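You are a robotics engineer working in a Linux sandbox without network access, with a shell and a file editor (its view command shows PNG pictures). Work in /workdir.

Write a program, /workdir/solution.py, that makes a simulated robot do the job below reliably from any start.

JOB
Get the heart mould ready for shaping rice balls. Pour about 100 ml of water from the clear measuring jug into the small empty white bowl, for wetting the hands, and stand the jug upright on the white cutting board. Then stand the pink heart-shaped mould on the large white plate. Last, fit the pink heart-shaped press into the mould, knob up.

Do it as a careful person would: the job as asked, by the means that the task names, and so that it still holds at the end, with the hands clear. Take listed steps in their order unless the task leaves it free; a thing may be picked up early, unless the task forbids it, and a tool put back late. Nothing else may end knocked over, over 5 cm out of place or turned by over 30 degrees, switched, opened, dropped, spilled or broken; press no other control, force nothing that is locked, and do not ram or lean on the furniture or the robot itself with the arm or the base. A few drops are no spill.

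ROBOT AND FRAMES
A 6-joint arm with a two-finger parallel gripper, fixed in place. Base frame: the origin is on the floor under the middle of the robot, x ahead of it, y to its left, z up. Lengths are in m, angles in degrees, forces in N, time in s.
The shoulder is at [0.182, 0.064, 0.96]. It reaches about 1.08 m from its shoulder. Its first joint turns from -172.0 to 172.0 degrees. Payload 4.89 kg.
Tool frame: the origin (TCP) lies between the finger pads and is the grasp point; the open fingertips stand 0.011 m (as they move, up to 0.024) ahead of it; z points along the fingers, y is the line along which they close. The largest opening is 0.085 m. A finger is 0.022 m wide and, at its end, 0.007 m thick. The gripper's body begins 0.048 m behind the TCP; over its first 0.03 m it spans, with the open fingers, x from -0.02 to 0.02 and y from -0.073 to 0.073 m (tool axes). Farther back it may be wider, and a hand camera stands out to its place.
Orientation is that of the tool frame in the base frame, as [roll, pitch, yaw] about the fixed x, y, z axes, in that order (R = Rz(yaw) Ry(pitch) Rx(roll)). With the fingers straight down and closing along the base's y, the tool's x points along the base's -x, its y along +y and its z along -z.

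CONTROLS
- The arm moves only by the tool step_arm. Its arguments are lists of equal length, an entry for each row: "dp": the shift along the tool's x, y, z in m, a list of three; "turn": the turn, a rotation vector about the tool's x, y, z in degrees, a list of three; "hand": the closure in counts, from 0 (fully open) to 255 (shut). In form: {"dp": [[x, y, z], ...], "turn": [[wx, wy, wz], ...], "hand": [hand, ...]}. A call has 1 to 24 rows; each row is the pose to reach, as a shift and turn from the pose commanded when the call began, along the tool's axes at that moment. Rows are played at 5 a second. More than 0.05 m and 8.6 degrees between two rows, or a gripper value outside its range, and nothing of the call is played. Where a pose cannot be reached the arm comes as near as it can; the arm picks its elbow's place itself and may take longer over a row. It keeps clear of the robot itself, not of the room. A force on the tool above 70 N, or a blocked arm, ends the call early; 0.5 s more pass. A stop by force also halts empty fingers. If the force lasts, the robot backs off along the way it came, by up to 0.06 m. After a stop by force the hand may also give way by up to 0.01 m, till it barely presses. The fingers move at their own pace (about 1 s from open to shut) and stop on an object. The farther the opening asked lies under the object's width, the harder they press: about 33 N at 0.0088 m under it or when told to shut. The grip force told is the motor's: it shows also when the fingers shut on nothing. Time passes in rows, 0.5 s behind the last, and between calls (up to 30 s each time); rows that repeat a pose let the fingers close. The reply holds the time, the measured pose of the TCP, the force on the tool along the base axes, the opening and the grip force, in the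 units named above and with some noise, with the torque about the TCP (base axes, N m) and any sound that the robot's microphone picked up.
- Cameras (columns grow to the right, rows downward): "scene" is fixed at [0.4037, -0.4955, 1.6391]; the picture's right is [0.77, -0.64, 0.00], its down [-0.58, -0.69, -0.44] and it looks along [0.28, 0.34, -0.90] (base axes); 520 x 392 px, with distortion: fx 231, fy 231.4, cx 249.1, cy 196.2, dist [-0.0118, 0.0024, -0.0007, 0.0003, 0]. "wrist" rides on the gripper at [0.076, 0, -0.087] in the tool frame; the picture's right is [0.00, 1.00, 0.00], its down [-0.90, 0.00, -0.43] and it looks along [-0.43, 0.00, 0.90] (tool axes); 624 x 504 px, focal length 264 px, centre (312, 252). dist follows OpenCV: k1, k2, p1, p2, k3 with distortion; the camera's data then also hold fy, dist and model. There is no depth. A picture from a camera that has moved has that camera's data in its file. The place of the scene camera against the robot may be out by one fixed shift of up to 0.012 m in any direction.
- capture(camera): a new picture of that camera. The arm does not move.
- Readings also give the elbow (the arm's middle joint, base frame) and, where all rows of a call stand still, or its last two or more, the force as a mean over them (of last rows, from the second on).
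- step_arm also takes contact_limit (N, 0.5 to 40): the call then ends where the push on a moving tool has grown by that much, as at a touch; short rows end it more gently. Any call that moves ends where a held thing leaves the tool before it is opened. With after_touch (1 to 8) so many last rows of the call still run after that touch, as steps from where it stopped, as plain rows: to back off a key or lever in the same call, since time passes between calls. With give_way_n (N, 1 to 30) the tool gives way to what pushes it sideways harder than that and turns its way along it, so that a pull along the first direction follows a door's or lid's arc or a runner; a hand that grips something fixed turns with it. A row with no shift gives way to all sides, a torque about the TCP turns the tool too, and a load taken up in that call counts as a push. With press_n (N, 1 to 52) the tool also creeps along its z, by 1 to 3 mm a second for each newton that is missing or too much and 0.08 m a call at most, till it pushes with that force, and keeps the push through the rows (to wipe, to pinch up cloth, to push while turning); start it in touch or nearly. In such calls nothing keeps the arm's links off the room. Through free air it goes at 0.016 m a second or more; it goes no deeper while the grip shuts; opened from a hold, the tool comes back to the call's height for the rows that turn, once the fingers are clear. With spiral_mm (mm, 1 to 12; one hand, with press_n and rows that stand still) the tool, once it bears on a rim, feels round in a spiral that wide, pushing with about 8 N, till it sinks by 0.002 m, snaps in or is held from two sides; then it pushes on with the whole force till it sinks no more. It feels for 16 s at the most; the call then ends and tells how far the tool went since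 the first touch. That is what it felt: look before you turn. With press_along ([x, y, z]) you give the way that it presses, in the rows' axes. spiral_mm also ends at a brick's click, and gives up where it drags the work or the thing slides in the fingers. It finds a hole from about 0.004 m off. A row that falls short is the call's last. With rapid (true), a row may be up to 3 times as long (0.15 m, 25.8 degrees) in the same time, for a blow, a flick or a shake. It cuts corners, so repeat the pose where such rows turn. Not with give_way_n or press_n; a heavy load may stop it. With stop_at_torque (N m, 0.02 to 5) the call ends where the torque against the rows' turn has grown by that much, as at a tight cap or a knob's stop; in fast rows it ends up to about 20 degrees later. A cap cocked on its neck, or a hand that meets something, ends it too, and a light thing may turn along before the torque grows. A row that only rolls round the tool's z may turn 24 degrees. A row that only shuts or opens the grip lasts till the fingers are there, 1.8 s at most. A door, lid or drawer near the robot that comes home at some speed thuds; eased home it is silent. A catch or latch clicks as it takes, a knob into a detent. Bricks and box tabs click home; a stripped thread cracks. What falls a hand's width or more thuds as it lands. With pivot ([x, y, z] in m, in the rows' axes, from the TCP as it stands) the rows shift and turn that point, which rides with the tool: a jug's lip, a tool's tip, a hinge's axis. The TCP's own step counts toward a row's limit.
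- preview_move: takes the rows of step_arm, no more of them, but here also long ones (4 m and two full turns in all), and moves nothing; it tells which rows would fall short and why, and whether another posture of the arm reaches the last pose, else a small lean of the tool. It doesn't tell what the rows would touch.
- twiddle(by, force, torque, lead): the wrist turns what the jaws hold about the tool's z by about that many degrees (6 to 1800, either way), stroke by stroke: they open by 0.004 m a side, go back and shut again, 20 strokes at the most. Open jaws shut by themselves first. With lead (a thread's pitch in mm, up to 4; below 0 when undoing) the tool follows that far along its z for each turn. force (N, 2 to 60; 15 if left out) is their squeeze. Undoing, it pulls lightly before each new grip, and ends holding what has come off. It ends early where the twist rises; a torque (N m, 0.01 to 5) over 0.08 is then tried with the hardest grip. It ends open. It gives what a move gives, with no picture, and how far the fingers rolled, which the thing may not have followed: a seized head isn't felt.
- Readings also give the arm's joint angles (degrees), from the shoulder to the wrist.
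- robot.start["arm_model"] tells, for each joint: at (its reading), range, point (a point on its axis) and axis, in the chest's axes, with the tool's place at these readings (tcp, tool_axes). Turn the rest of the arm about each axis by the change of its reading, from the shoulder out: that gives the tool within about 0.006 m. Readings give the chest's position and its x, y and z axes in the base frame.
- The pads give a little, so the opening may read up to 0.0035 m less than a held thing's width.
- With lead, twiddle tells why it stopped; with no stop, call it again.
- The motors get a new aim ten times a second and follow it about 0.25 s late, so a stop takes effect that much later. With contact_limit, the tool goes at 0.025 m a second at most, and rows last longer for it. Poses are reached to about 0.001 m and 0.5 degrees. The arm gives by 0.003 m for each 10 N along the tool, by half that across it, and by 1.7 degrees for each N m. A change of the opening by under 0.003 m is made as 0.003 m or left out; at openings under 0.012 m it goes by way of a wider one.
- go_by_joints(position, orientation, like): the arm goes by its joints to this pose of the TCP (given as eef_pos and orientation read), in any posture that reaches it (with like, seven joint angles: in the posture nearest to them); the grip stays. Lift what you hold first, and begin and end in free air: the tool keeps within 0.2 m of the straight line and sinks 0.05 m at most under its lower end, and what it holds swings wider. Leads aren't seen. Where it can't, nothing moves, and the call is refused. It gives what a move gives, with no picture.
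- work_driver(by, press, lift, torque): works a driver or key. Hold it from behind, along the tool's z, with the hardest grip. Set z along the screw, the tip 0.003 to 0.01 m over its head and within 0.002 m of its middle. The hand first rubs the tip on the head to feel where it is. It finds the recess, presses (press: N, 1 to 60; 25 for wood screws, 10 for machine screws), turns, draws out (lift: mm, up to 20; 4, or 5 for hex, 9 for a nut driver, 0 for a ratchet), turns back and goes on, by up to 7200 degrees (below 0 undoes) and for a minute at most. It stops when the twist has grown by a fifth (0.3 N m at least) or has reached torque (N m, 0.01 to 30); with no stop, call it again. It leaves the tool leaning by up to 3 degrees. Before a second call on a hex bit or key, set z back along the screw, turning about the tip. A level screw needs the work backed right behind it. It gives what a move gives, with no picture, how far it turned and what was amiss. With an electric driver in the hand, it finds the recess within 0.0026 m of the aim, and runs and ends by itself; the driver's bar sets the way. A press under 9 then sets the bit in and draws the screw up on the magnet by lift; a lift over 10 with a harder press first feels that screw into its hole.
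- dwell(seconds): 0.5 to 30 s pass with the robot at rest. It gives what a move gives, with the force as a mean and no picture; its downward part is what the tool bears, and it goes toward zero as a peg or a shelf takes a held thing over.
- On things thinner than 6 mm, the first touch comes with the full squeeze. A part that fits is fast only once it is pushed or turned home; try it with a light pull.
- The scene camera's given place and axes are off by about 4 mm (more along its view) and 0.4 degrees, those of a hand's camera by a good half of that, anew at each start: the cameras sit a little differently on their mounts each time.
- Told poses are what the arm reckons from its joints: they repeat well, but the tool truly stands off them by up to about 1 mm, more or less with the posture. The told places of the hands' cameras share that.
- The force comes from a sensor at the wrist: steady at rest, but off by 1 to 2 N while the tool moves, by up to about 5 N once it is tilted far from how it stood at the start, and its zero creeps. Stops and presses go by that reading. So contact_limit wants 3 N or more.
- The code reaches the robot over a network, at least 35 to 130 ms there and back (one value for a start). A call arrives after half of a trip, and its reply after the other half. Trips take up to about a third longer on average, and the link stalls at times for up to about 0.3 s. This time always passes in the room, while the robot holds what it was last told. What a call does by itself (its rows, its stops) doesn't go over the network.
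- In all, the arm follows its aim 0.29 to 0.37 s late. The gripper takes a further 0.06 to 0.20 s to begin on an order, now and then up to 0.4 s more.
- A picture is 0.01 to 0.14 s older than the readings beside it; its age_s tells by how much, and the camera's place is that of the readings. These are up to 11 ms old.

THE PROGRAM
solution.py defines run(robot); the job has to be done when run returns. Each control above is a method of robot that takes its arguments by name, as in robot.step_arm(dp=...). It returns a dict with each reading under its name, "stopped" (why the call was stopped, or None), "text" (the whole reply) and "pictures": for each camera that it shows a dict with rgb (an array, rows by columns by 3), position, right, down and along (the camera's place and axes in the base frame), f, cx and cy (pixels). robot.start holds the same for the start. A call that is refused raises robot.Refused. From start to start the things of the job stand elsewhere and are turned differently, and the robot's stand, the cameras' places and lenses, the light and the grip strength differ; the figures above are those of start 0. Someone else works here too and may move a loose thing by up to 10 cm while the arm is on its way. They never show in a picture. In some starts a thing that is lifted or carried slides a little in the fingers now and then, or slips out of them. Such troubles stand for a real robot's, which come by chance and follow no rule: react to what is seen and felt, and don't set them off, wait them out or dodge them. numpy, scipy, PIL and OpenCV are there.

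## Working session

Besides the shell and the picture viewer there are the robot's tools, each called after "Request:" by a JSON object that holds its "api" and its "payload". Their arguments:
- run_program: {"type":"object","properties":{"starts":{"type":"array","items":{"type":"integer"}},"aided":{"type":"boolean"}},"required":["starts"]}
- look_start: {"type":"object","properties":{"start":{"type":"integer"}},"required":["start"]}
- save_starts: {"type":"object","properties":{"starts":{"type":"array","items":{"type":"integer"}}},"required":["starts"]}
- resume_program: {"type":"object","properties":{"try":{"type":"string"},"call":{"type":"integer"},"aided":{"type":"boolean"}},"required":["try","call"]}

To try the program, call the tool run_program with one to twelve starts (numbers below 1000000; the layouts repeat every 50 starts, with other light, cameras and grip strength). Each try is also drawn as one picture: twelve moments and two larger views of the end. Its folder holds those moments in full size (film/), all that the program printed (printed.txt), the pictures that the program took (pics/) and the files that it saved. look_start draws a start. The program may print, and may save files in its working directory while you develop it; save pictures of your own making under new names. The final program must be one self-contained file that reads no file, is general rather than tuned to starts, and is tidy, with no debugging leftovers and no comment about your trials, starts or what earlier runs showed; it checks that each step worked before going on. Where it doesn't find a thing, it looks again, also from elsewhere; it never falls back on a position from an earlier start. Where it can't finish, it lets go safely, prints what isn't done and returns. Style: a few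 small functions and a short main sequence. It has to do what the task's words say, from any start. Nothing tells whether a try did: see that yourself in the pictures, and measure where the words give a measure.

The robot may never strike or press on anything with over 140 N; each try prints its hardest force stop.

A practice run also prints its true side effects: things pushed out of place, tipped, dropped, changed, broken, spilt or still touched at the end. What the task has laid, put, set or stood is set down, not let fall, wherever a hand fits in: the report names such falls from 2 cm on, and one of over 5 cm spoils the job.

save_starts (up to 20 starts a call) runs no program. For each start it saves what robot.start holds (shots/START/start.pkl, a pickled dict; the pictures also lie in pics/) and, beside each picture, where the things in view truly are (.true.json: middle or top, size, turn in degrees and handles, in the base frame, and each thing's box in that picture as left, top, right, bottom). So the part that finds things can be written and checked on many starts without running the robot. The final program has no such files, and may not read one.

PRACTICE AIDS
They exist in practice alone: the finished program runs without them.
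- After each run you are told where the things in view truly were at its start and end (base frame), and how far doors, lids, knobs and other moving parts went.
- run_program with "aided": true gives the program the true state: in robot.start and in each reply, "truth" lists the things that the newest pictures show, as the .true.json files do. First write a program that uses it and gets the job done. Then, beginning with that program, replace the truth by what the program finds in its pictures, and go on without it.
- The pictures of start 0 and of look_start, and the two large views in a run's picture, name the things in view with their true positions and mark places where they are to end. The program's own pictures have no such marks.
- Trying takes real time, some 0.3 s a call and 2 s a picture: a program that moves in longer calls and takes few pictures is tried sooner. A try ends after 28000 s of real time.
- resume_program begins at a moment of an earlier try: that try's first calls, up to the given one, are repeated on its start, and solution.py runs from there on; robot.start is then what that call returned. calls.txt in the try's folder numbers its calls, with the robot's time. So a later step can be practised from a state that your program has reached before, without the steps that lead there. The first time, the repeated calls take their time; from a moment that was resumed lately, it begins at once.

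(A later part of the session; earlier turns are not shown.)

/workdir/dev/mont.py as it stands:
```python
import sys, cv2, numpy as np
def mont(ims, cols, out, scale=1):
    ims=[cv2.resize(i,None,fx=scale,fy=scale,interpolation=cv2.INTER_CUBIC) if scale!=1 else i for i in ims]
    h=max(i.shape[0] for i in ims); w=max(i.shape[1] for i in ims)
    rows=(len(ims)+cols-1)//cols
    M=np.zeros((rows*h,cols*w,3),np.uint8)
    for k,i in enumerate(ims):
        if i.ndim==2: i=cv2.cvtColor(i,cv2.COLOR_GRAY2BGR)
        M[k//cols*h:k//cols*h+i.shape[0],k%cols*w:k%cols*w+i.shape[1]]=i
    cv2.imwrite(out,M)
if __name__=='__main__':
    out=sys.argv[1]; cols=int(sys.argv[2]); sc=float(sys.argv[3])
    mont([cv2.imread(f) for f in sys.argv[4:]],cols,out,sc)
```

Request:
{"api": "run_program", "payload": {"starts": [50,51,52,53,54,56,58,59,60,62,63,64]}}

```text
start 50: the program ran to its end; ended at 169 s after 92 calls; force stops 0; side effects: none; picture: runs/024_start50/film.png
truly, at the start (base frame, m): measuring jug middle [0.499, -0.417, 0.972], turned -61.0 degrees; small rice bowl middle [0.465, -0.213, 0.93], turned -102.0 degrees; board top [0.815, 0.03, 0.911], turned -88.0 degrees; heart rice mould middle [0.591, 0.057, 0.918], turned -153.0 degrees; serving plate top [0.737, -0.406, 0.906], turned 159.0 degrees; heart rice press middle [0.545, 0.167, 0.928], turned -90.0 degrees; heart mould top [0.591, 0.056, 0.9], turned -153.0 degrees; triangle rice press middle [0.737, 0.31, 0.928], turned -90.0 degrees
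truly, at the end (base frame, m): measuring jug middle [0.824, 0.017, 0.983], turned -60.0 degrees; small rice bowl middle [0.465, -0.213, 0.93], turned -102.0 degrees; board top [0.815, 0.03, 0.911], turned -89.0 degrees; heart rice mould middle [0.74, -0.407, 0.924], turned -164.0 degrees; heart rice press middle [0.74, -0.408, 0.934], turned -164.0 degrees; serving plate middle [0.737, -0.406, 0.91], turned 159.0 degrees; right unit drawer middle [0.627, -0.25, 0.78], slid to 0.0 (shut 0.0, open 0.475)
truly, parts that move: right unit drawer slides from 0 (shut) to 475 (open) mm: 0 at the start, 0 to 0 on the way, 0 at the end; lunch box catch turns from 0 (shut) to 100 (open) degrees: 0 at the start, 0 to 0 on the way, 0 at the end; lunch box lid turns from 0 (shut) to 105 (open) degrees: -0 at the start, -0 to -0 on the way, -0 at the end
Done, with about 97 ml in the bowl.

start 51: the program ran to its end; ended at 167 s after 93 calls; force stops 0; side effects: none; picture: runs/024_start51/film.png
truly, at the start (base frame, m): measuring jug middle [0.563, -0.303, 0.972], turned -145.0 degrees; small rice bowl middle [0.583, -0.082, 0.93], turned -160.0 degrees; board top [0.815, 0.03, 0.911], turned -89.0 degrees; heart rice mould middle [0.575, 0.073, 0.918], turned -77.0 degrees; serving plate top [0.795, -0.335, 0.906], turned -90.0 degrees; heart rice press middle [0.558, 0.368, 0.928], turned 71.0 degrees; heart mould top [0.576, 0.073, 0.9], turned -77.0 degrees
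truly, at the end (base frame, m): measuring jug middle [0.825, 0.014, 0.983], turned -60.0 degrees; small rice bowl middle [0.583, -0.082, 0.93], turned -160.0 degrees; board top [0.815, 0.03, 0.911], turned -89.0 degrees; heart rice mould middle [0.795, -0.339, 0.924], turned -72.0 degrees; serving plate top [0.795, -0.335, 0.906], turned -90.0 degrees; heart rice press middle [0.794, -0.339, 0.934], turned -71.0 degrees; heart mould top [0.796, -0.338, 0.906], turned -72.0 degrees; serving plate middle [0.795, -0.335, 0.91], turned -90.0 degrees; lunch box catch middle [0.973, -0.371, 0.944], turned to 0.0 degrees (shut 0.0, open 100.0); dip dish middle [0.93, -0.245, 0.913], turned -90.0 degrees; lunch box lid middle [1.047, -0.365, 0.967], turned to -0.0 degrees (shut 0.0, open 105.0); lunch box middle [1.05, -0.365, 0.921], turned -86.0 degrees; right unit drawer middle [0.627, -0.25, 0.78], slid to 0.0 (shut 0.0, open 0.475); nori strip middle [1.048, -0.185, 0.905], its own corners [[1.0, -0.169, 0.904], [1.0, -0.202, 0.904], [1.095, -0.202, 0.904], [1.095, -0.169, 0.904]], 100% lying open
truly, parts that move: lunch box catch turns from 0 (shut) to 100 (open) degrees: 0 at the start, 0 to 0 on the way, 0 at the end; right unit drawer slides from 0 (shut) to 475 (open) mm: 0 at the start, 0 to 0 on the way, 0 at the end; lunch box lid turns from 0 (shut) to 105 (open) degrees: -0 at the start, -0 to -0 on the way, -0 at the end
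Done, with about 102 ml in the bowl.

start 52: the program ran to its end; ended at 171 s after 93 calls; force stops 0; side effects: none; picture: runs/024_start52/film.png
truly, at the start (base frame, m): measuring jug middle [0.512, -0.317, 0.972], turned -100.0 degrees; small rice bowl middle [0.483, -0.138, 0.93], turned -96.0 degrees; board top [0.765, 0.03, 0.911], turned -89.0 degrees; heart rice mould middle [0.429, 0.108, 0.918], turned 154.0 degrees; serving plate top [0.727, -0.388, 0.906], turned 177.0 degrees; heart rice press middle [0.394, 0.223, 0.928], turned 91.0 degrees; heart mould top [0.429, 0.107, 0.9], turned 154.0 degrees; serving plate middle [0.727, -0.388, 0.91], turned 177.0 degrees; right unit drawer middle [0.577, -0.25, 0.78], slid to 0.0 (shut 0.0, open 0.475)
truly, at the end (base frame, m): measuring jug middle [0.771, 0.015, 0.983], turned -60.0 degrees; small rice bowl middle [0.483, -0.138, 0.93], turned -96.0 degrees; board top [0.765, 0.03, 0.911], turned -89.0 degrees; heart rice mould middle [0.726, -0.391, 0.924], turned 102.0 degrees; serving plate top [0.727, -0.388, 0.906], turned 177.0 degrees; heart rice press middle [0.726, -0.391, 0.934], turned 103.0 degrees; heart mould top [0.725, -0.391, 0.906], turned 102.0 degrees; serving plate middle [0.727, -0.388, 0.91], turned 177.0 degrees; lunch box catch middle [0.923, -0.371, 0.944], turned to 0.0 degrees (shut 0.0, open 100.0); dip dish middle [0.88, -0.245, 0.913], turned -90.0 degrees; lunch box lid middle [0.997, -0.365, 0.967], turned to -0.0 degrees (shut 0.0, open 105.0); lunch box middle [1.0, -0.365, 0.921], turned -86.0 degrees; right unit drawer middle [0.577, -0.25, 0.78], slid to 0.0 (shut 0.0, open 0.475)
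truly, parts that move: right unit drawer slides from 0 (shut) to 475 (open) mm: 0 at the start, 0 to 0 on the way, 0 at the end; lunch box catch turns from 0 (shut) to 100 (open) degrees: 0 at the start, 0 to 0 on the way, 0 at the end; right middle cupboard door turns from 0 (shut) to 108 (open) degrees: 0 at the start, 0 to 0 on the way, 0 at the end; lunch box lid turns from 0 (shut) to 105 (open) degrees: -0 at the start, -0 to -0 on the way, -0 at the end
Done, with about 99 ml in the bowl.

start 53: the program ran to its end; ended at 193 s after 108 calls; force stops 0; side effects: none; picture: runs/024_start53/film.png
truly, at the start (base frame, m): measuring jug middle [0.438, -0.346, 0.972], turned 104.0 degrees; small rice bowl middle [0.466, -0.056, 0.93], turned -116.0 degrees; board top [0.765, 0.08, 0.911], turned -89.0 degrees; heart rice mould middle [0.476, 0.158, 0.918], turned 91.0 degrees; serving plate top [0.694, -0.241, 0.906], turned -8.0 degrees; heart rice press middle [0.442, 0.264, 0.928], turned -108.0 degrees; heart mould top [0.475, 0.158, 0.9], turned 91.0 degrees; white board middle [0.765, 0.08, 0.905], turned -89.0 degrees; serving plate middle [0.694, -0.241, 0.91], turned -8.0 degrees
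truly, at the end (base frame, m): measuring jug middle [0.773, 0.067, 0.983], turned -60.0 degrees; small rice bowl middle [0.466, -0.056, 0.93], turned -116.0 degrees; board top [0.765, 0.08, 0.911], turned -89.0 degrees; heart rice mould middle [0.692, -0.24, 0.924], turned 26.0 degrees; serving plate top [0.694, -0.241, 0.906], turned -8.0 degrees; heart rice press middle [0.692, -0.241, 0.934], turned 26.0 degrees; heart mould top [0.692, -0.239, 0.906], turned 26.0 degrees; serving plate middle [0.694, -0.241, 0.91], turned -8.0 degrees; lunch box catch middle [0.923, -0.321, 0.944], turned to 0.0 degrees (shut 0.0, open 100.0); dip dish middle [0.88, -0.195, 0.913], turned -90.0 degrees; lunch box lid middle [0.997, -0.315, 0.967], turned to -0.0 degrees (shut 0.0, open 105.0); lunch box middle [1.0, -0.315, 0.921], turned -86.0 degrees; nori strip middle [0.998, -0.135, 0.905], its own corners [[0.95, -0.119, 0.904], [0.95, -0.152, 0.904], [1.045, -0.152, 0.904], [1.045, -0.119, 0.904]], 100% lying open; nori strip middle [1.0, -0.085, 0.905], its own corners [[0.954, -0.065, 0.904], [0.951, -0.097, 0.904], [1.046, -0.106, 0.904], [1.049, -0.073, 0.904]], 100% lying open; nori tray middle [1.0, -0.085, 0.906], turned -93.0 degrees; right unit drawer middle [0.577, -0.2, 0.78], slid to 0.0 (shut 0.0, open 0.475)
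truly, parts that move: right unit drawer slides from 0 (shut) to 475 (open) mm: 0 at the start, 0 to 0 on the way, 0 at the end; lunch box catch turns from 0 (shut) to 100 (open) degrees: 0 at the start, 0 to 0 on the way, 0 at the end; lunch box lid turns from 0 (shut) to 105 (open) degrees: -0 at the start, -0 to -0 on the way, -0 at the end
fit_press: it has moved, or something is in the way
Done, with about 102 ml in the bowl.

start 54: the program ran to its end; ended at 190 s after 104 calls; force stops 0; side effects: none; picture: runs/024_start54/film.png
truly, at the start (base frame, m): measuring jug middle [0.456, -0.266, 0.972], turned -138.0 degrees; small rice bowl middle [0.483, -0.054, 0.93], turned 125.0 degrees; board top [0.765, 0.08, 0.911], turned -88.0 degrees; heart rice mould middle [0.396, 0.262, 0.918], turned -120.0 degrees; serving plate top [0.725, -0.359, 0.906], turned 80.0 degrees; heart rice press middle [0.575, 0.202, 0.928], turned -11.0 degrees; heart mould top [0.397, 0.262, 0.9], turned -120.0 degrees
truly, at the end (base frame, m): measuring jug middle [0.774, 0.068, 0.983], turned -60.0 degrees; board top [0.765, 0.08, 0.911], turned -89.0 degrees; heart rice mould middle [0.728, -0.356, 0.924], turned -161.0 degrees; serving plate top [0.725, -0.359, 0.906], turned 80.0 degrees; heart rice press middle [0.729, -0.356, 0.934], turned -162.0 degrees; heart mould top [0.728, -0.357, 0.906], turned -161.0 degrees; serving plate middle [0.725, -0.359, 0.91], turned 80.0 degrees; lunch box catch middle [0.923, -0.32, 0.944], turned to 0.0 degrees (shut 0.0, open 100.0); lunch box lid middle [0.997, -0.315, 0.967], turned to -0.0 degrees (shut 0.0, open 105.0); dip dish middle [0.88, -0.195, 0.913], turned -90.0 degrees; lunch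 box middle [1.0, -0.315, 0.921], turned -86.0 degrees; right unit drawer middle [0.577, -0.2, 0.78], slid to 0.0 (shut 0.0, open 0.475)
truly, parts that move: right unit drawer slides from 0 (shut) to 475 (open) mm: 0 at the start, 0 to 0 on the way, 0 at the end; right middle cupboard door turns from 0 (shut) to 108 (open) degrees: 0 at the start, 0 to 0 on the way, 0 at the end; lunch box catch turns from 0 (shut) to 100 (open) degrees: 0 at the start, 0 to 0 on the way, 0 at the end; lunch box lid turns from 0 (shut) to 105 (open) degrees: -0 at the start, -0 to -0 on the way, -0 at the end
stand_mould: it has moved, or something is in the way
Done, with about 98 ml in the bowl.

start 56: the program ran to its end; ended at 202 s after 108 calls; force stops 0; side effects: none; picture: runs/024_start56/film.png
truly, at the start (base frame, m): measuring jug middle [0.435, -0.242, 0.972], turned 95.0 degrees; small rice bowl middle [0.399, -0.051, 0.93], turned -159.0 degrees; board top [0.765, 0.08, 0.911], turned -88.0 degrees; heart rice mould middle [0.393, 0.338, 0.918], turned 144.0 degrees; serving plate top [0.688, -0.276, 0.906], turned -128.0 degrees; heart rice press middle [0.564, 0.414, 0.928], turned 53.0 degrees; heart mould top [0.393, 0.337, 0.9], turned 144.0 degrees; triangle rice press middle [0.687, 0.36, 0.928], turned -90.0 degrees
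truly, at the end (base frame, m): measuring jug middle [0.775, 0.066, 0.983], turned -60.0 degrees; small rice bowl middle [0.399, -0.051, 0.93], turned -159.0 degrees; heart rice mould middle [0.687, -0.277, 0.924], turned 109.0 degrees; serving plate top [0.688, -0.276, 0.906], turned -128.0 degrees; heart rice press middle [0.686, -0.277, 0.934], turned 109.0 degrees; heart mould top [0.686, -0.277, 0.906], turned 109.0 degrees; serving plate middle [0.688, -0.276, 0.91], turned -128.0 degrees; lunch box catch middle [0.923, -0.32, 0.944], turned to 0.0 degrees (shut 0.0, open 100.0); dip dish middle [0.88, -0.195, 0.913], turned -90.0 degrees; lunch box lid middle [0.997, -0.315, 0.967], turned to -0.0 degrees (shut 0.0, open 105.0); lunch box middle [1.0, -0.315, 0.921], turned -86.0 degrees; nori strip middle [0.998, -0.135, 0.905], its own corners [[0.95, -0.119, 0.904], [0.95, -0.151, 0.904], [1.045, -0.151, 0.904], [1.045, -0.119, 0.904]], 100% lying open; nori strip middle [1.0, -0.085, 0.905], its own corners [[0.954, -0.064, 0.904], [0.951, -0.097, 0.904], [1.046, -0.106, 0.904], [1.049, -0.073, 0.904]], 100% lying open; nori tray middle [1.0, -0.085, 0.906], turned -93.0 degrees; right unit drawer middle [0.577, -0.2, 0.78], slid to 0.0 (shut 0.0, open 0.475); nori strip middle [1.002, -0.035, 0.905], its own corners [[0.955, -0.018, 0.904], [0.954, -0.051, 0.904], [1.049, -0.052, 0.904], [1.05, -0.019, 0.904]], 100% lying open
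truly, parts that move: right unit drawer slides from 0 (shut) to 475 (open) mm: 0 at the start, 0 to 0 on the way, 0 at the end; right middle cupboard door turns from 0 (shut) to 108 (open) degrees: 0 at the start, 0 to 0 on the way, 0 at the end; lunch box catch turns from 0 (shut) to 100 (open) degrees: 0 at the start, 0 to 0 on the way, 0 at the end; lunch box lid turns from 0 (shut) to 105 (open) degrees: -0 at the start, -0 to -0 on the way, -0 at the end
fit_press: it has moved, or something is in the way
Done, with about 104 ml in the bowl.

start 58: the program ran to its end; ended at 176 s after 93 calls; force stops 0; side effects: none; picture: runs/024_start58/film.png
truly, at the start (base frame, m): measuring jug middle [0.496, -0.322, 0.972], turned -137.0 degrees; small rice bowl middle [0.563, -0.052, 0.93], turned -28.0 degrees; board top [0.815, 0.08, 0.911], turned -88.0 degrees; heart rice mould middle [0.45, 0.314, 0.918], turned 113.0 degrees; serving plate top [0.755, -0.361, 0.906], turned 179.0 degrees; heart rice press middle [0.593, 0.313, 0.928], turned -42.0 degrees; heart mould top [0.449, 0.314, 0.9], turned 113.0 degrees; white board middle [0.815, 0.08, 0.905], turned -88.0 degrees
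truly, at the end (base frame, m): measuring jug middle [0.823, 0.065, 0.983], turned -60.0 degrees; heart rice mould middle [0.751, -0.358, 0.924], turned 20.0 degrees; serving plate top [0.755, -0.361, 0.906], turned 179.0 degrees; heart rice press middle [0.75, -0.358, 0.934], turned 20.0 degrees; heart mould top [0.751, -0.358, 0.906], turned 20.0 degrees; serving plate middle [0.755, -0.361, 0.91], turned 179.0 degrees; lunch box catch middle [0.973, -0.32, 0.944], turned to 0.0 degrees (shut 0.0, open 100.0); dip dish middle [0.93, -0.195, 0.913], turned -90.0 degrees; lunch box lid middle [1.047, -0.315, 0.967], turned to -0.0 degrees (shut 0.0, open 105.0); right unit drawer middle [0.627, -0.2, 0.78], slid to 0.0 (shut 0.0, open 0.475); lunch box middle [1.05, -0.315, 0.921], turned -86.0 degrees
truly, parts that move: right unit drawer slides from 0 (shut) to 475 (open) mm: 0 at the start, 0 to 0 on the way, 0 at the end; right middle cupboard door turns from 0 (shut) to 108 (open) degrees: 0 at the start, 0 to 0 on the way, 0 at the end; lunch box catch turns from 0 (shut) to 100 (open) degrees: 0 at the start, 0 to 0 on the way, 0 at the end; lunch box lid turns from 0 (shut) to 105 (open) degrees: -0 at the start, -0 to -0 on the way, -0 at the end
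Done, with about 100 ml in the bowl.

start 59: the program ran to its end; ended at 150 s after 79 calls; force stops 0; side effects: none; picture: runs/024_start59/film.png
truly, at the start (base frame, m): measuring jug middle [0.495, -0.341, 0.972], turned -179.0 degrees; small rice bowl middle [0.481, -0.059, 0.93], turned -108.0 degrees; board top [0.815, 0.08, 0.911], turned -89.0 degrees; heart rice mould middle [0.519, 0.099, 0.918], turned -21.0 degrees; serving plate top [0.795, -0.285, 0.906], turned -90.0 degrees; heart rice press middle [0.556, 0.5, 0.928], turned -26.0 degrees; heart mould top [0.519, 0.1, 0.9], turned -21.0 degrees
truly, at the end (base frame, m): measuring jug middle [0.822, 0.064, 0.983], turned -61.0 degrees; board top [0.815, 0.08, 0.911], turned -89.0 degrees; heart rice mould middle [0.798, -0.287, 0.924], turned -67.0 degrees; heart rice press middle [0.797, -0.288, 0.934], turned -67.0 degrees; serving plate middle [0.795, -0.285, 0.91], turned -90.0 degrees; lunch box catch middle [0.973, -0.321, 0.944], turned to 0.0 degrees (shut 0.0, open 100.0); lunch box lid middle [1.047, -0.315, 0.967], turned to -0.0 degrees (shut 0.0, open 105.0); lunch box middle [1.05, -0.315, 0.921], turned -86.0 degrees; right unit drawer middle [0.627, -0.2, 0.78], slid to 0.0 (shut 0.0, open 0.475)
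truly, parts that move: right unit drawer slides from 0 (shut) to 475 (open) mm: 0 at the start, 0 to 0 on the way, 0 at the end; lunch box catch turns from 0 (shut) to 100 (open) degrees: 0 at the start, 0 to 0 on the way, 0 at the end; lunch box lid turns from 0 (shut) to 105 (open) degrees: -0 at the start, -0 to -0 on the way, -0 at the end; kitchen scale tare button slides from 0 (shut) to 2 (open) mm: -0 at the start, -0 to -0 on the way, -0 at the end
Done, with about 99 ml in the bowl.

start 60: the program ran to its end; ended at 214 s after 111 calls; force stops 0; side effects: none; picture: runs/024_start60/film.png
truly, at the start (base frame, m): measuring jug middle [0.472, -0.324, 0.972], turned 45.0 degrees; small rice bowl middle [0.478, 0.065, 0.93], turned -174.0 degrees; board top [0.765, 0.13, 0.911], turned -88.0 degrees; heart rice mould middle [0.406, 0.416, 0.918], turned 53.0 degrees; serving plate top [0.719, -0.326, 0.907], turned -91.0 degrees; heart rice press middle [0.53, 0.336, 0.928], turned -69.0 degrees; heart mould top [0.405, 0.416, 0.9], turned 53.0 degrees
truly, at the end (base frame, m): measuring jug middle [0.774, 0.118, 0.983], turned -61.0 degrees; small rice bowl middle [0.478, 0.065, 0.93], turned -174.0 degrees; heart rice mould middle [0.72, -0.322, 0.925], turned 20.0 degrees; serving plate top [0.719, -0.326, 0.907], turned -91.0 degrees; heart rice press middle [0.72, -0.322, 0.935], turned 20.0 degrees; heart mould top [0.72, -0.321, 0.907], turned 20.0 degrees; serving plate middle [0.719, -0.326, 0.911], turned -91.0 degrees; lunch box catch middle [0.923, -0.27, 0.944], turned to 0.0 degrees (shut 0.0, open 100.0); lunch box lid middle [0.997, -0.265, 0.967], turned to -0.0 degrees (shut 0.0, open 105.0);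 lunch box middle [1.0, -0.265, 0.921], turned -86.0 degrees; dip dish middle [0.88, -0.145, 0.913], turned -90.0 degrees; nori strip middle [0.998, -0.085, 0.905], its own corners [[0.95, -0.069, 0.904], [0.95, -0.101, 0.904], [1.045, -0.101, 0.904], [1.045, -0.069, 0.904]], 100% lying open; nori strip middle [1.0, -0.035, 0.905], its own corners [[0.954, -0.014, 0.904], [0.951, -0.047, 0.904], [1.046, -0.056, 0.904], [1.049, -0.023, 0.904]], 100% lying open; nori tray middle [1.0, -0.035, 0.906], turned -93.0 degrees; right unit drawer middle [0.577, -0.15, 0.78], slid to 0.0 (shut 0.0, open 0.475); plug middle [1.122, -0.587, 0.926], turned -90.0 degrees
truly, parts that move: right unit drawer slides from 0 (shut) to 475 (open) mm: 0 at the start, 0 to 0 on the way, 0 at the end; lunch box catch turns from 0 (shut) to 100 (open) degrees: 0 at the start, 0 to 0 on the way, 0 at the end; right middle cupboard door turns from 0 (shut) to 108 (open) degrees: 0 at the start, 0 to 0 on the way, 0 at the end; lunch box lid turns from 0 (shut) to 105 (open) degrees: -0 at the start, -0 to -0 on the way, -0 at the end
Done, with about 103 ml in the bowl.

start 62: the program ran to its end; ended at 165 s after 91 calls; force stops 0; side effects: none; picture: runs/024_start62/film.png
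truly, at the start (base frame, m): measuring jug middle [0.495, -0.267, 0.972], turned -173.0 degrees; small rice bowl middle [0.474, -0.059, 0.93], turned 6.0 degrees; board top [0.815, 0.08, 0.911], turned -89.0 degrees; heart rice mould middle [0.439, 0.092, 0.918], turned 41.0 degrees; serving plate top [0.73, -0.26, 0.906], turned -89.0 degrees; heart rice press middle [0.495, 0.239, 0.928], turned 144.0 degrees; heart mould top [0.438, 0.093, 0.9], turned 41.0 degrees
truly, at the end (base frame, m): measuring jug middle [0.822, 0.065, 0.983], turned -61.0 degrees; small rice bowl middle [0.474, -0.059, 0.93], turned 6.0 degrees; board top [0.815, 0.08, 0.911], turned -89.0 degrees; heart rice mould middle [0.729, -0.261, 0.924], turned 26.0 degrees; serving plate top [0.73, -0.26, 0.906], turned -89.0 degrees; heart rice press middle [0.727, -0.262, 0.934], turned 26.0 degrees; heart mould top [0.728, -0.261, 0.906], turned 26.0 degrees; serving plate middle [0.73, -0.26, 0.91], turned -89.0 degrees; lunch box catch middle [0.973, -0.321, 0.944], turned to 0.0 degrees (shut 0.0, open 100.0); dip dish middle [0.93, -0.195, 0.913], turned -90.0 degrees; lunch box lid middle [1.047, -0.315, 0.967], turned to -0.0 degrees (shut 0.0, open 105.0); lunch box middle [1.05, -0.315, 0.921], turned -86.0 degrees; nori strip middle [1.048, -0.135, 0.905], its own corners [[1.0, -0.119, 0.904], [1.0, -0.152, 0.904], [1.095, -0.152, 0.904], [1.095, -0.119, 0.904]], 100% lying open; nori strip middle [1.05, -0.085, 0.905], its own corners [[1.004, -0.065, 0.904], [1.001, -0.097, 0.904], [1.096, -0.106, 0.904], [1.099, -0.073, 0.904]], 100% lying open; right unit drawer middle [0.627, -0.2, 0.78], slid to 0.0 (shut 0.0, open 0.475); nori tray middle [1.05, -0.085, 0.906], turned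 -93.0 degrees
truly, parts that move: right unit drawer slides from 0 (shut) to 475 (open) mm: 0 at the start, 0 to 0 on the way, 0 at the end; lunch box lid turns from 0 (shut) to 105 (open) degrees: -0 at the start, -0 to -0 on the way, -0 at the end; lunch box catch turns from 0 (shut) to 100 (open) degrees: 0 at the start, 0 to 0 on the way, 0 at the end
Done, with about 96 ml in the bowl.

start 63: the program ran to its end; ended at 221 s after 120 calls; force stops 0; side effects: none; picture: runs/024_start63/film.png
truly, at the start (base frame, m): measuring jug middle [0.497, -0.218, 0.972], turned -7.0 degrees; small rice bowl middle [0.52, -0.003, 0.93], turned -162.0 degrees; board top [0.815, 0.08, 0.911], turned -89.0 degrees; heart rice mould middle [0.574, 0.134, 0.918], turned -83.0 degrees; serving plate top [0.762, -0.303, 0.906], turned 170.0 degrees; heart rice press middle [0.588, 0.527, 0.928], turned -34.0 degrees; heart mould top [0.575, 0.134, 0.9], turned -83.0 degrees
truly, at the end (base frame, m): measuring jug middle [0.821, 0.066, 0.983], turned -60.0 degrees; small rice bowl middle [0.52, -0.003, 0.93], turned -162.0 degrees; board top [0.815, 0.08, 0.911], turned -89.0 degrees; heart rice mould middle [0.76, -0.3, 0.924], turned -157.0 degrees; serving plate top [0.762, -0.303, 0.906], turned 170.0 degrees; heart rice press middle [0.761, -0.299, 0.934], turned -157.0 degrees; heart mould top [0.761, -0.301, 0.906], turned -157.0 degrees; serving plate middle [0.762, -0.303, 0.91], turned 170.0 degrees; lunch box catch middle [0.973, -0.321, 0.944], turned to 0.0 degrees (shut 0.0, open 100.0); dip dish middle [0.93, -0.195, 0.913], turned -90.0 degrees; lunch box lid middle [1.047, -0.315, 0.967], turned to -0.0 degrees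 (shut 0.0, open 105.0); lunch box middle [1.05, -0.315, 0.921], turned -86.0 degrees; right unit drawer middle [0.627, -0.2, 0.78], slid to 0.0 (shut 0.0, open 0.475); nori strip middle [1.048, -0.135, 0.905], its own corners [[1.0, -0.119, 0.904], [1.0, -0.152, 0.904], [1.095, -0.152, 0.904], [1.095, -0.119, 0.904]], 100% lying open; nori strip middle [1.05, -0.085, 0.905], its own corners [[1.004, -0.065, 0.904], [1.001, -0.097, 0.904], [1.096, -0.106, 0.904], [1.099, -0.073, 0.904]], 100% lying open; nori tray middle [1.05, -0.085, 0.906], turned -93.0 degrees
truly, parts that move: right unit drawer slides from 0 (shut) to 475 (open) mm: 0 at the start, 0 to 0 on the way, 0 at the end; lunch box catch turns from 0 (shut) to 100 (open) degrees: 0 at the start, 0 to 0 on the way, 0 at the end; lunch box lid turns from 0 (shut) to 105 (open) degrees: -0 at the start, -0 to -0 on the way, -0 at the end
fit_press: the press or the mould is not seen well
Done, with about 105 ml in the bowl.

start 64: the program ran to its end; ended at 192 s after 106 calls; force stops 0; side effects: none; picture: runs/024_start64/film.png
truly, at the start (base frame, m): measuring jug middle [0.504, -0.2, 0.972], turned 67.0 degrees; small rice bowl middle [0.434, 0.154, 0.93], turned 90.0 degrees; board top [0.815, 0.13, 0.911], turned -89.0 degrees; heart rice mould middle [0.429, 0.03, 0.918], turned -169.0 degrees; serving plate top [0.755, -0.261, 0.906], turned 2.0 degrees; heart rice press middle [0.535, 0.43, 0.928], turned -83.0 degrees; heart mould top [0.429, 0.029, 0.9], turned -169.0 degrees
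truly, at the end (base frame, m): measuring jug middle [0.821, 0.117, 0.983], turned -60.0 degrees; board top [0.815, 0.13, 0.911], turned -89.0 degrees; heart rice mould middle [0.755, -0.258, 0.924], turned 112.0 degrees; serving plate top [0.755, -0.261, 0.906], turned 2.0 degrees; heart rice press middle [0.755, -0.258, 0.934], turned 113.0 degrees; heart mould top [0.754, -0.259, 0.906], turned 112.0 degrees; serving plate middle [0.755, -0.261, 0.91], turned 2.0 degrees; lunch box catch middle [0.973, -0.271, 0.944], turned to 0.0 degrees (shut 0.0, open 100.0); lunch box lid middle [1.047, -0.265, 0.967], turned to -0.0 degrees (shut 0.0, open 105.0); dip dish middle [0.93, -0.145, 0.913], turned -90.0 degrees; lunch box middle [1.05, -0.265, 0.921], turned -86.0 degrees; nori strip middle [1.048, -0.085, 0.905], its own corners [[1.0, -0.069, 0.904], [1.0, -0.102, 0.904], [1.095, -0.102, 0.904], [1.095, -0.069, 0.904]], 100% lying open; nori strip middle [1.05, -0.035, 0.905], its own corners [[1.004, -0.015, 0.904], [1.001, -0.047, 0.904], [1.096, -0.056, 0.904], [1.099, -0.023, 0.904]], 100% lying open; nori tray middle [1.05, -0.035, 0.906], turned -93.0 degrees; right unit drawer middle [0.627, -0.15, 0.78], slid to 0.0 (shut 0.0, open 0.475); nori strip middle [1.052, 0.015, 0.905], its own corners [[1.005, 0.032, 0.904], [1.004, -0.001, 0.904], [1.099, -0.003, 0.904], [1.1, 0.03, 0.904]], 100% lying open
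truly, parts that move: right unit drawer slides from 0 (shut) to 475 (open) mm: 0 at the start, 0 to 0 on the way, 0 at the end; lunch box catch turns from 0 (shut) to 100 (open) degrees: 0 at the start, 0 to 0 on the way, 0 at the end; lunch box lid turns from 0 (shut) to 105 (open) degrees: -0 at the start, -0 to -0 on the way, -0 at the end
Done, with about 111 ml in the bowl.
```

```bash
cd /workdir && ls && ls runs 2>/dev/null | tail -5; cat dev/sum.py; cat dev/u.py; python dev/sum.py 024
```

```text
build.py
dev
pics
runs
shots
solution.py
src
start0
view
024_start59
024_start60
024_start62
024_start63
024_start64
import sys,glob,re
for r in sorted(sum((glob.glob('runs/%s_*'%a) for a in sys.argv[1:]),[]),key=lambda r:(r[:8],int(r.split('start')[1]))):
    L=open(r+'/log.txt').read().split('\n'); f=lambda key:[l for l in L if key in l]
    out=r[5:]+' '
    out+='lvl %s '%[round(float(l.split()[-1])) for l in f('POURED')[:1]]
    out+=' '.join('%s@%.1f(%.0f)'%(l.split()[4][:5],float(l.split()[6]),float(l.split()[8])) for l in f('POURED')[1:])
    last=lambda key:min([float(l.split()[-1]) for l in f(key)] or [9])
    out+=' | held>=%.2f jug %s inplace>=%.2f pheld>=%.2f'%(last('jug held'),' '.join(l.split()[-1][1:4] for l in f(' jug [')),last('in place'),last('press held'))
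    out+=' plate '+' '.join(l.split()[-1][1:4] for l in f('rim 0.100'))+' ins '+' '.join('%.0f'%(1000*float(l.strip(']').split()[-1])) for l in f('inserted'))
    if f('  !'): out+=' !!'+f('  !')[0][-70:]
    print(out)
import sys,time,glob,pickle,os; sys.path[:0]=['/workdir/src','/workdir/dev']
import numpy as np, cv2
import main as M
from main import *
from mont import mont
LOGS=[]
def note(*a): LOGS.append(a)
M.note=note
np.set_printoptions(precision=4,suppress=True,linewidth=200)
def err_of(run):
    l=open(run+'/log.txt').readline(); return np.array([float(x) for x in l[l.index('[')+1:l.index(']')].split()])
def pic(run,n):
    d=pickle.load(open('%s/d_%02d.pkl'%(run,n),'rb')); return View(d,d['R']@err_of(run)),d
def draw(im,view,pts,col,s=1):
    for q in view.pixel(np.asarray(pts).reshape(-1,3)): cv2.circle(im,(int((q[0]+.5)*s),int((q[1]+.5)*s)),1,col,-1)
024_start50 lvl [243] 41.21@63.9(235) 96.92@68.7(233) | held>=0.51 jug .68 .51 .20 .41 inplace>=0.77 pheld>=0.76 plate .94 .39 .96 .97 .74 ins 0
024_start51 lvl [186] 59.23@68.7(195) 102.1@72.4(198) | held>=0.41 jug .54 .45 .19 .35 inplace>=0.84 pheld>=0.73 plate .94 .34 .96 .95 .73 ins 0
024_start52 lvl [175] 51.77@69.7(176) 99.49@74.2(177) | held>=0.46 jug .71 .56 .20 .44 inplace>=0.80 pheld>=0.74 plate .98 .39 .98 .98 .75 ins 0
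024_start53 lvl [215] 36.91@66.2(202) 101.7@71.7(205) | held>=0.47 jug .52 .47 .19 .33 inplace>=0.02 pheld>=0.75 plate .97 .35 .96 .95 .97 .75 ins 1
024_start54 lvl [230] 49.05@65.0(229) 97.82@69.2(228) | held>=0.48 jug .72 .59 .20 .44 inplace>=0.04 pheld>=0.67 plate .96 .39 .96 .97 .71 ins 1
024_start56 lvl [240] 25.85@64.2(216) 104.1@70.4(221) | held>=0.41 jug .73 .52 .18 .37 inplace>=-0.03 pheld>=0.68 plate .98 .33 .98 .98 .98 .74 ins -1
024_start58 lvl [236] 41.02@64.5(227) 99.69@69.4(228) | held>=0.48 jug .67 .52 .20 .36 inplace>=0.85 pheld>=0.78 plate .93 .31 .97 .95 .70 ins -1
024_start59 lvl [135] 99.35@73.4(184) | held>=0.48 jug .55 .50 .20 .33 inplace>=0.90 pheld>=0.74 plate .94 .34 .95 .95 .69 ins 0
024_start60 lvl [238] 15.94@64.3(204) 90.61@71.5(196) 103.4@72.3(200) | held>=0.21 jug .65 .54 .20 .45 inplace>=0.84 pheld>=0.78 plate .94 .38 .90 .92 .70 .71 ins 33 1
024_start62 lvl [226] 38.79@65.3(215) 96.22@70.5(212) | held>=0.27 jug .61 .55 .20 .44 inplace>=0.83 pheld>=0.64 plate .96 .35 .98 .98 .72 ins -0
024_start63 lvl [208] 65.16@66.8(223) 104.7@69.8(228) | held>=0.41 jug .59 .55 .19 .39 inplace>=0.68 pheld>=0.56 plate .96 .38 .98 .98 .77 .82 .74 .98 .74 ins 0
024_start64 lvl [197] 39.18@67.7(187) 88.76@73.2(176) 111.0@74.2(188) | held>=0.49 jug .69 .52 .19 .39 inplace>=0.86 pheld>=0.70 plate .97 .37 .96 .98 .74 ins 1
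```

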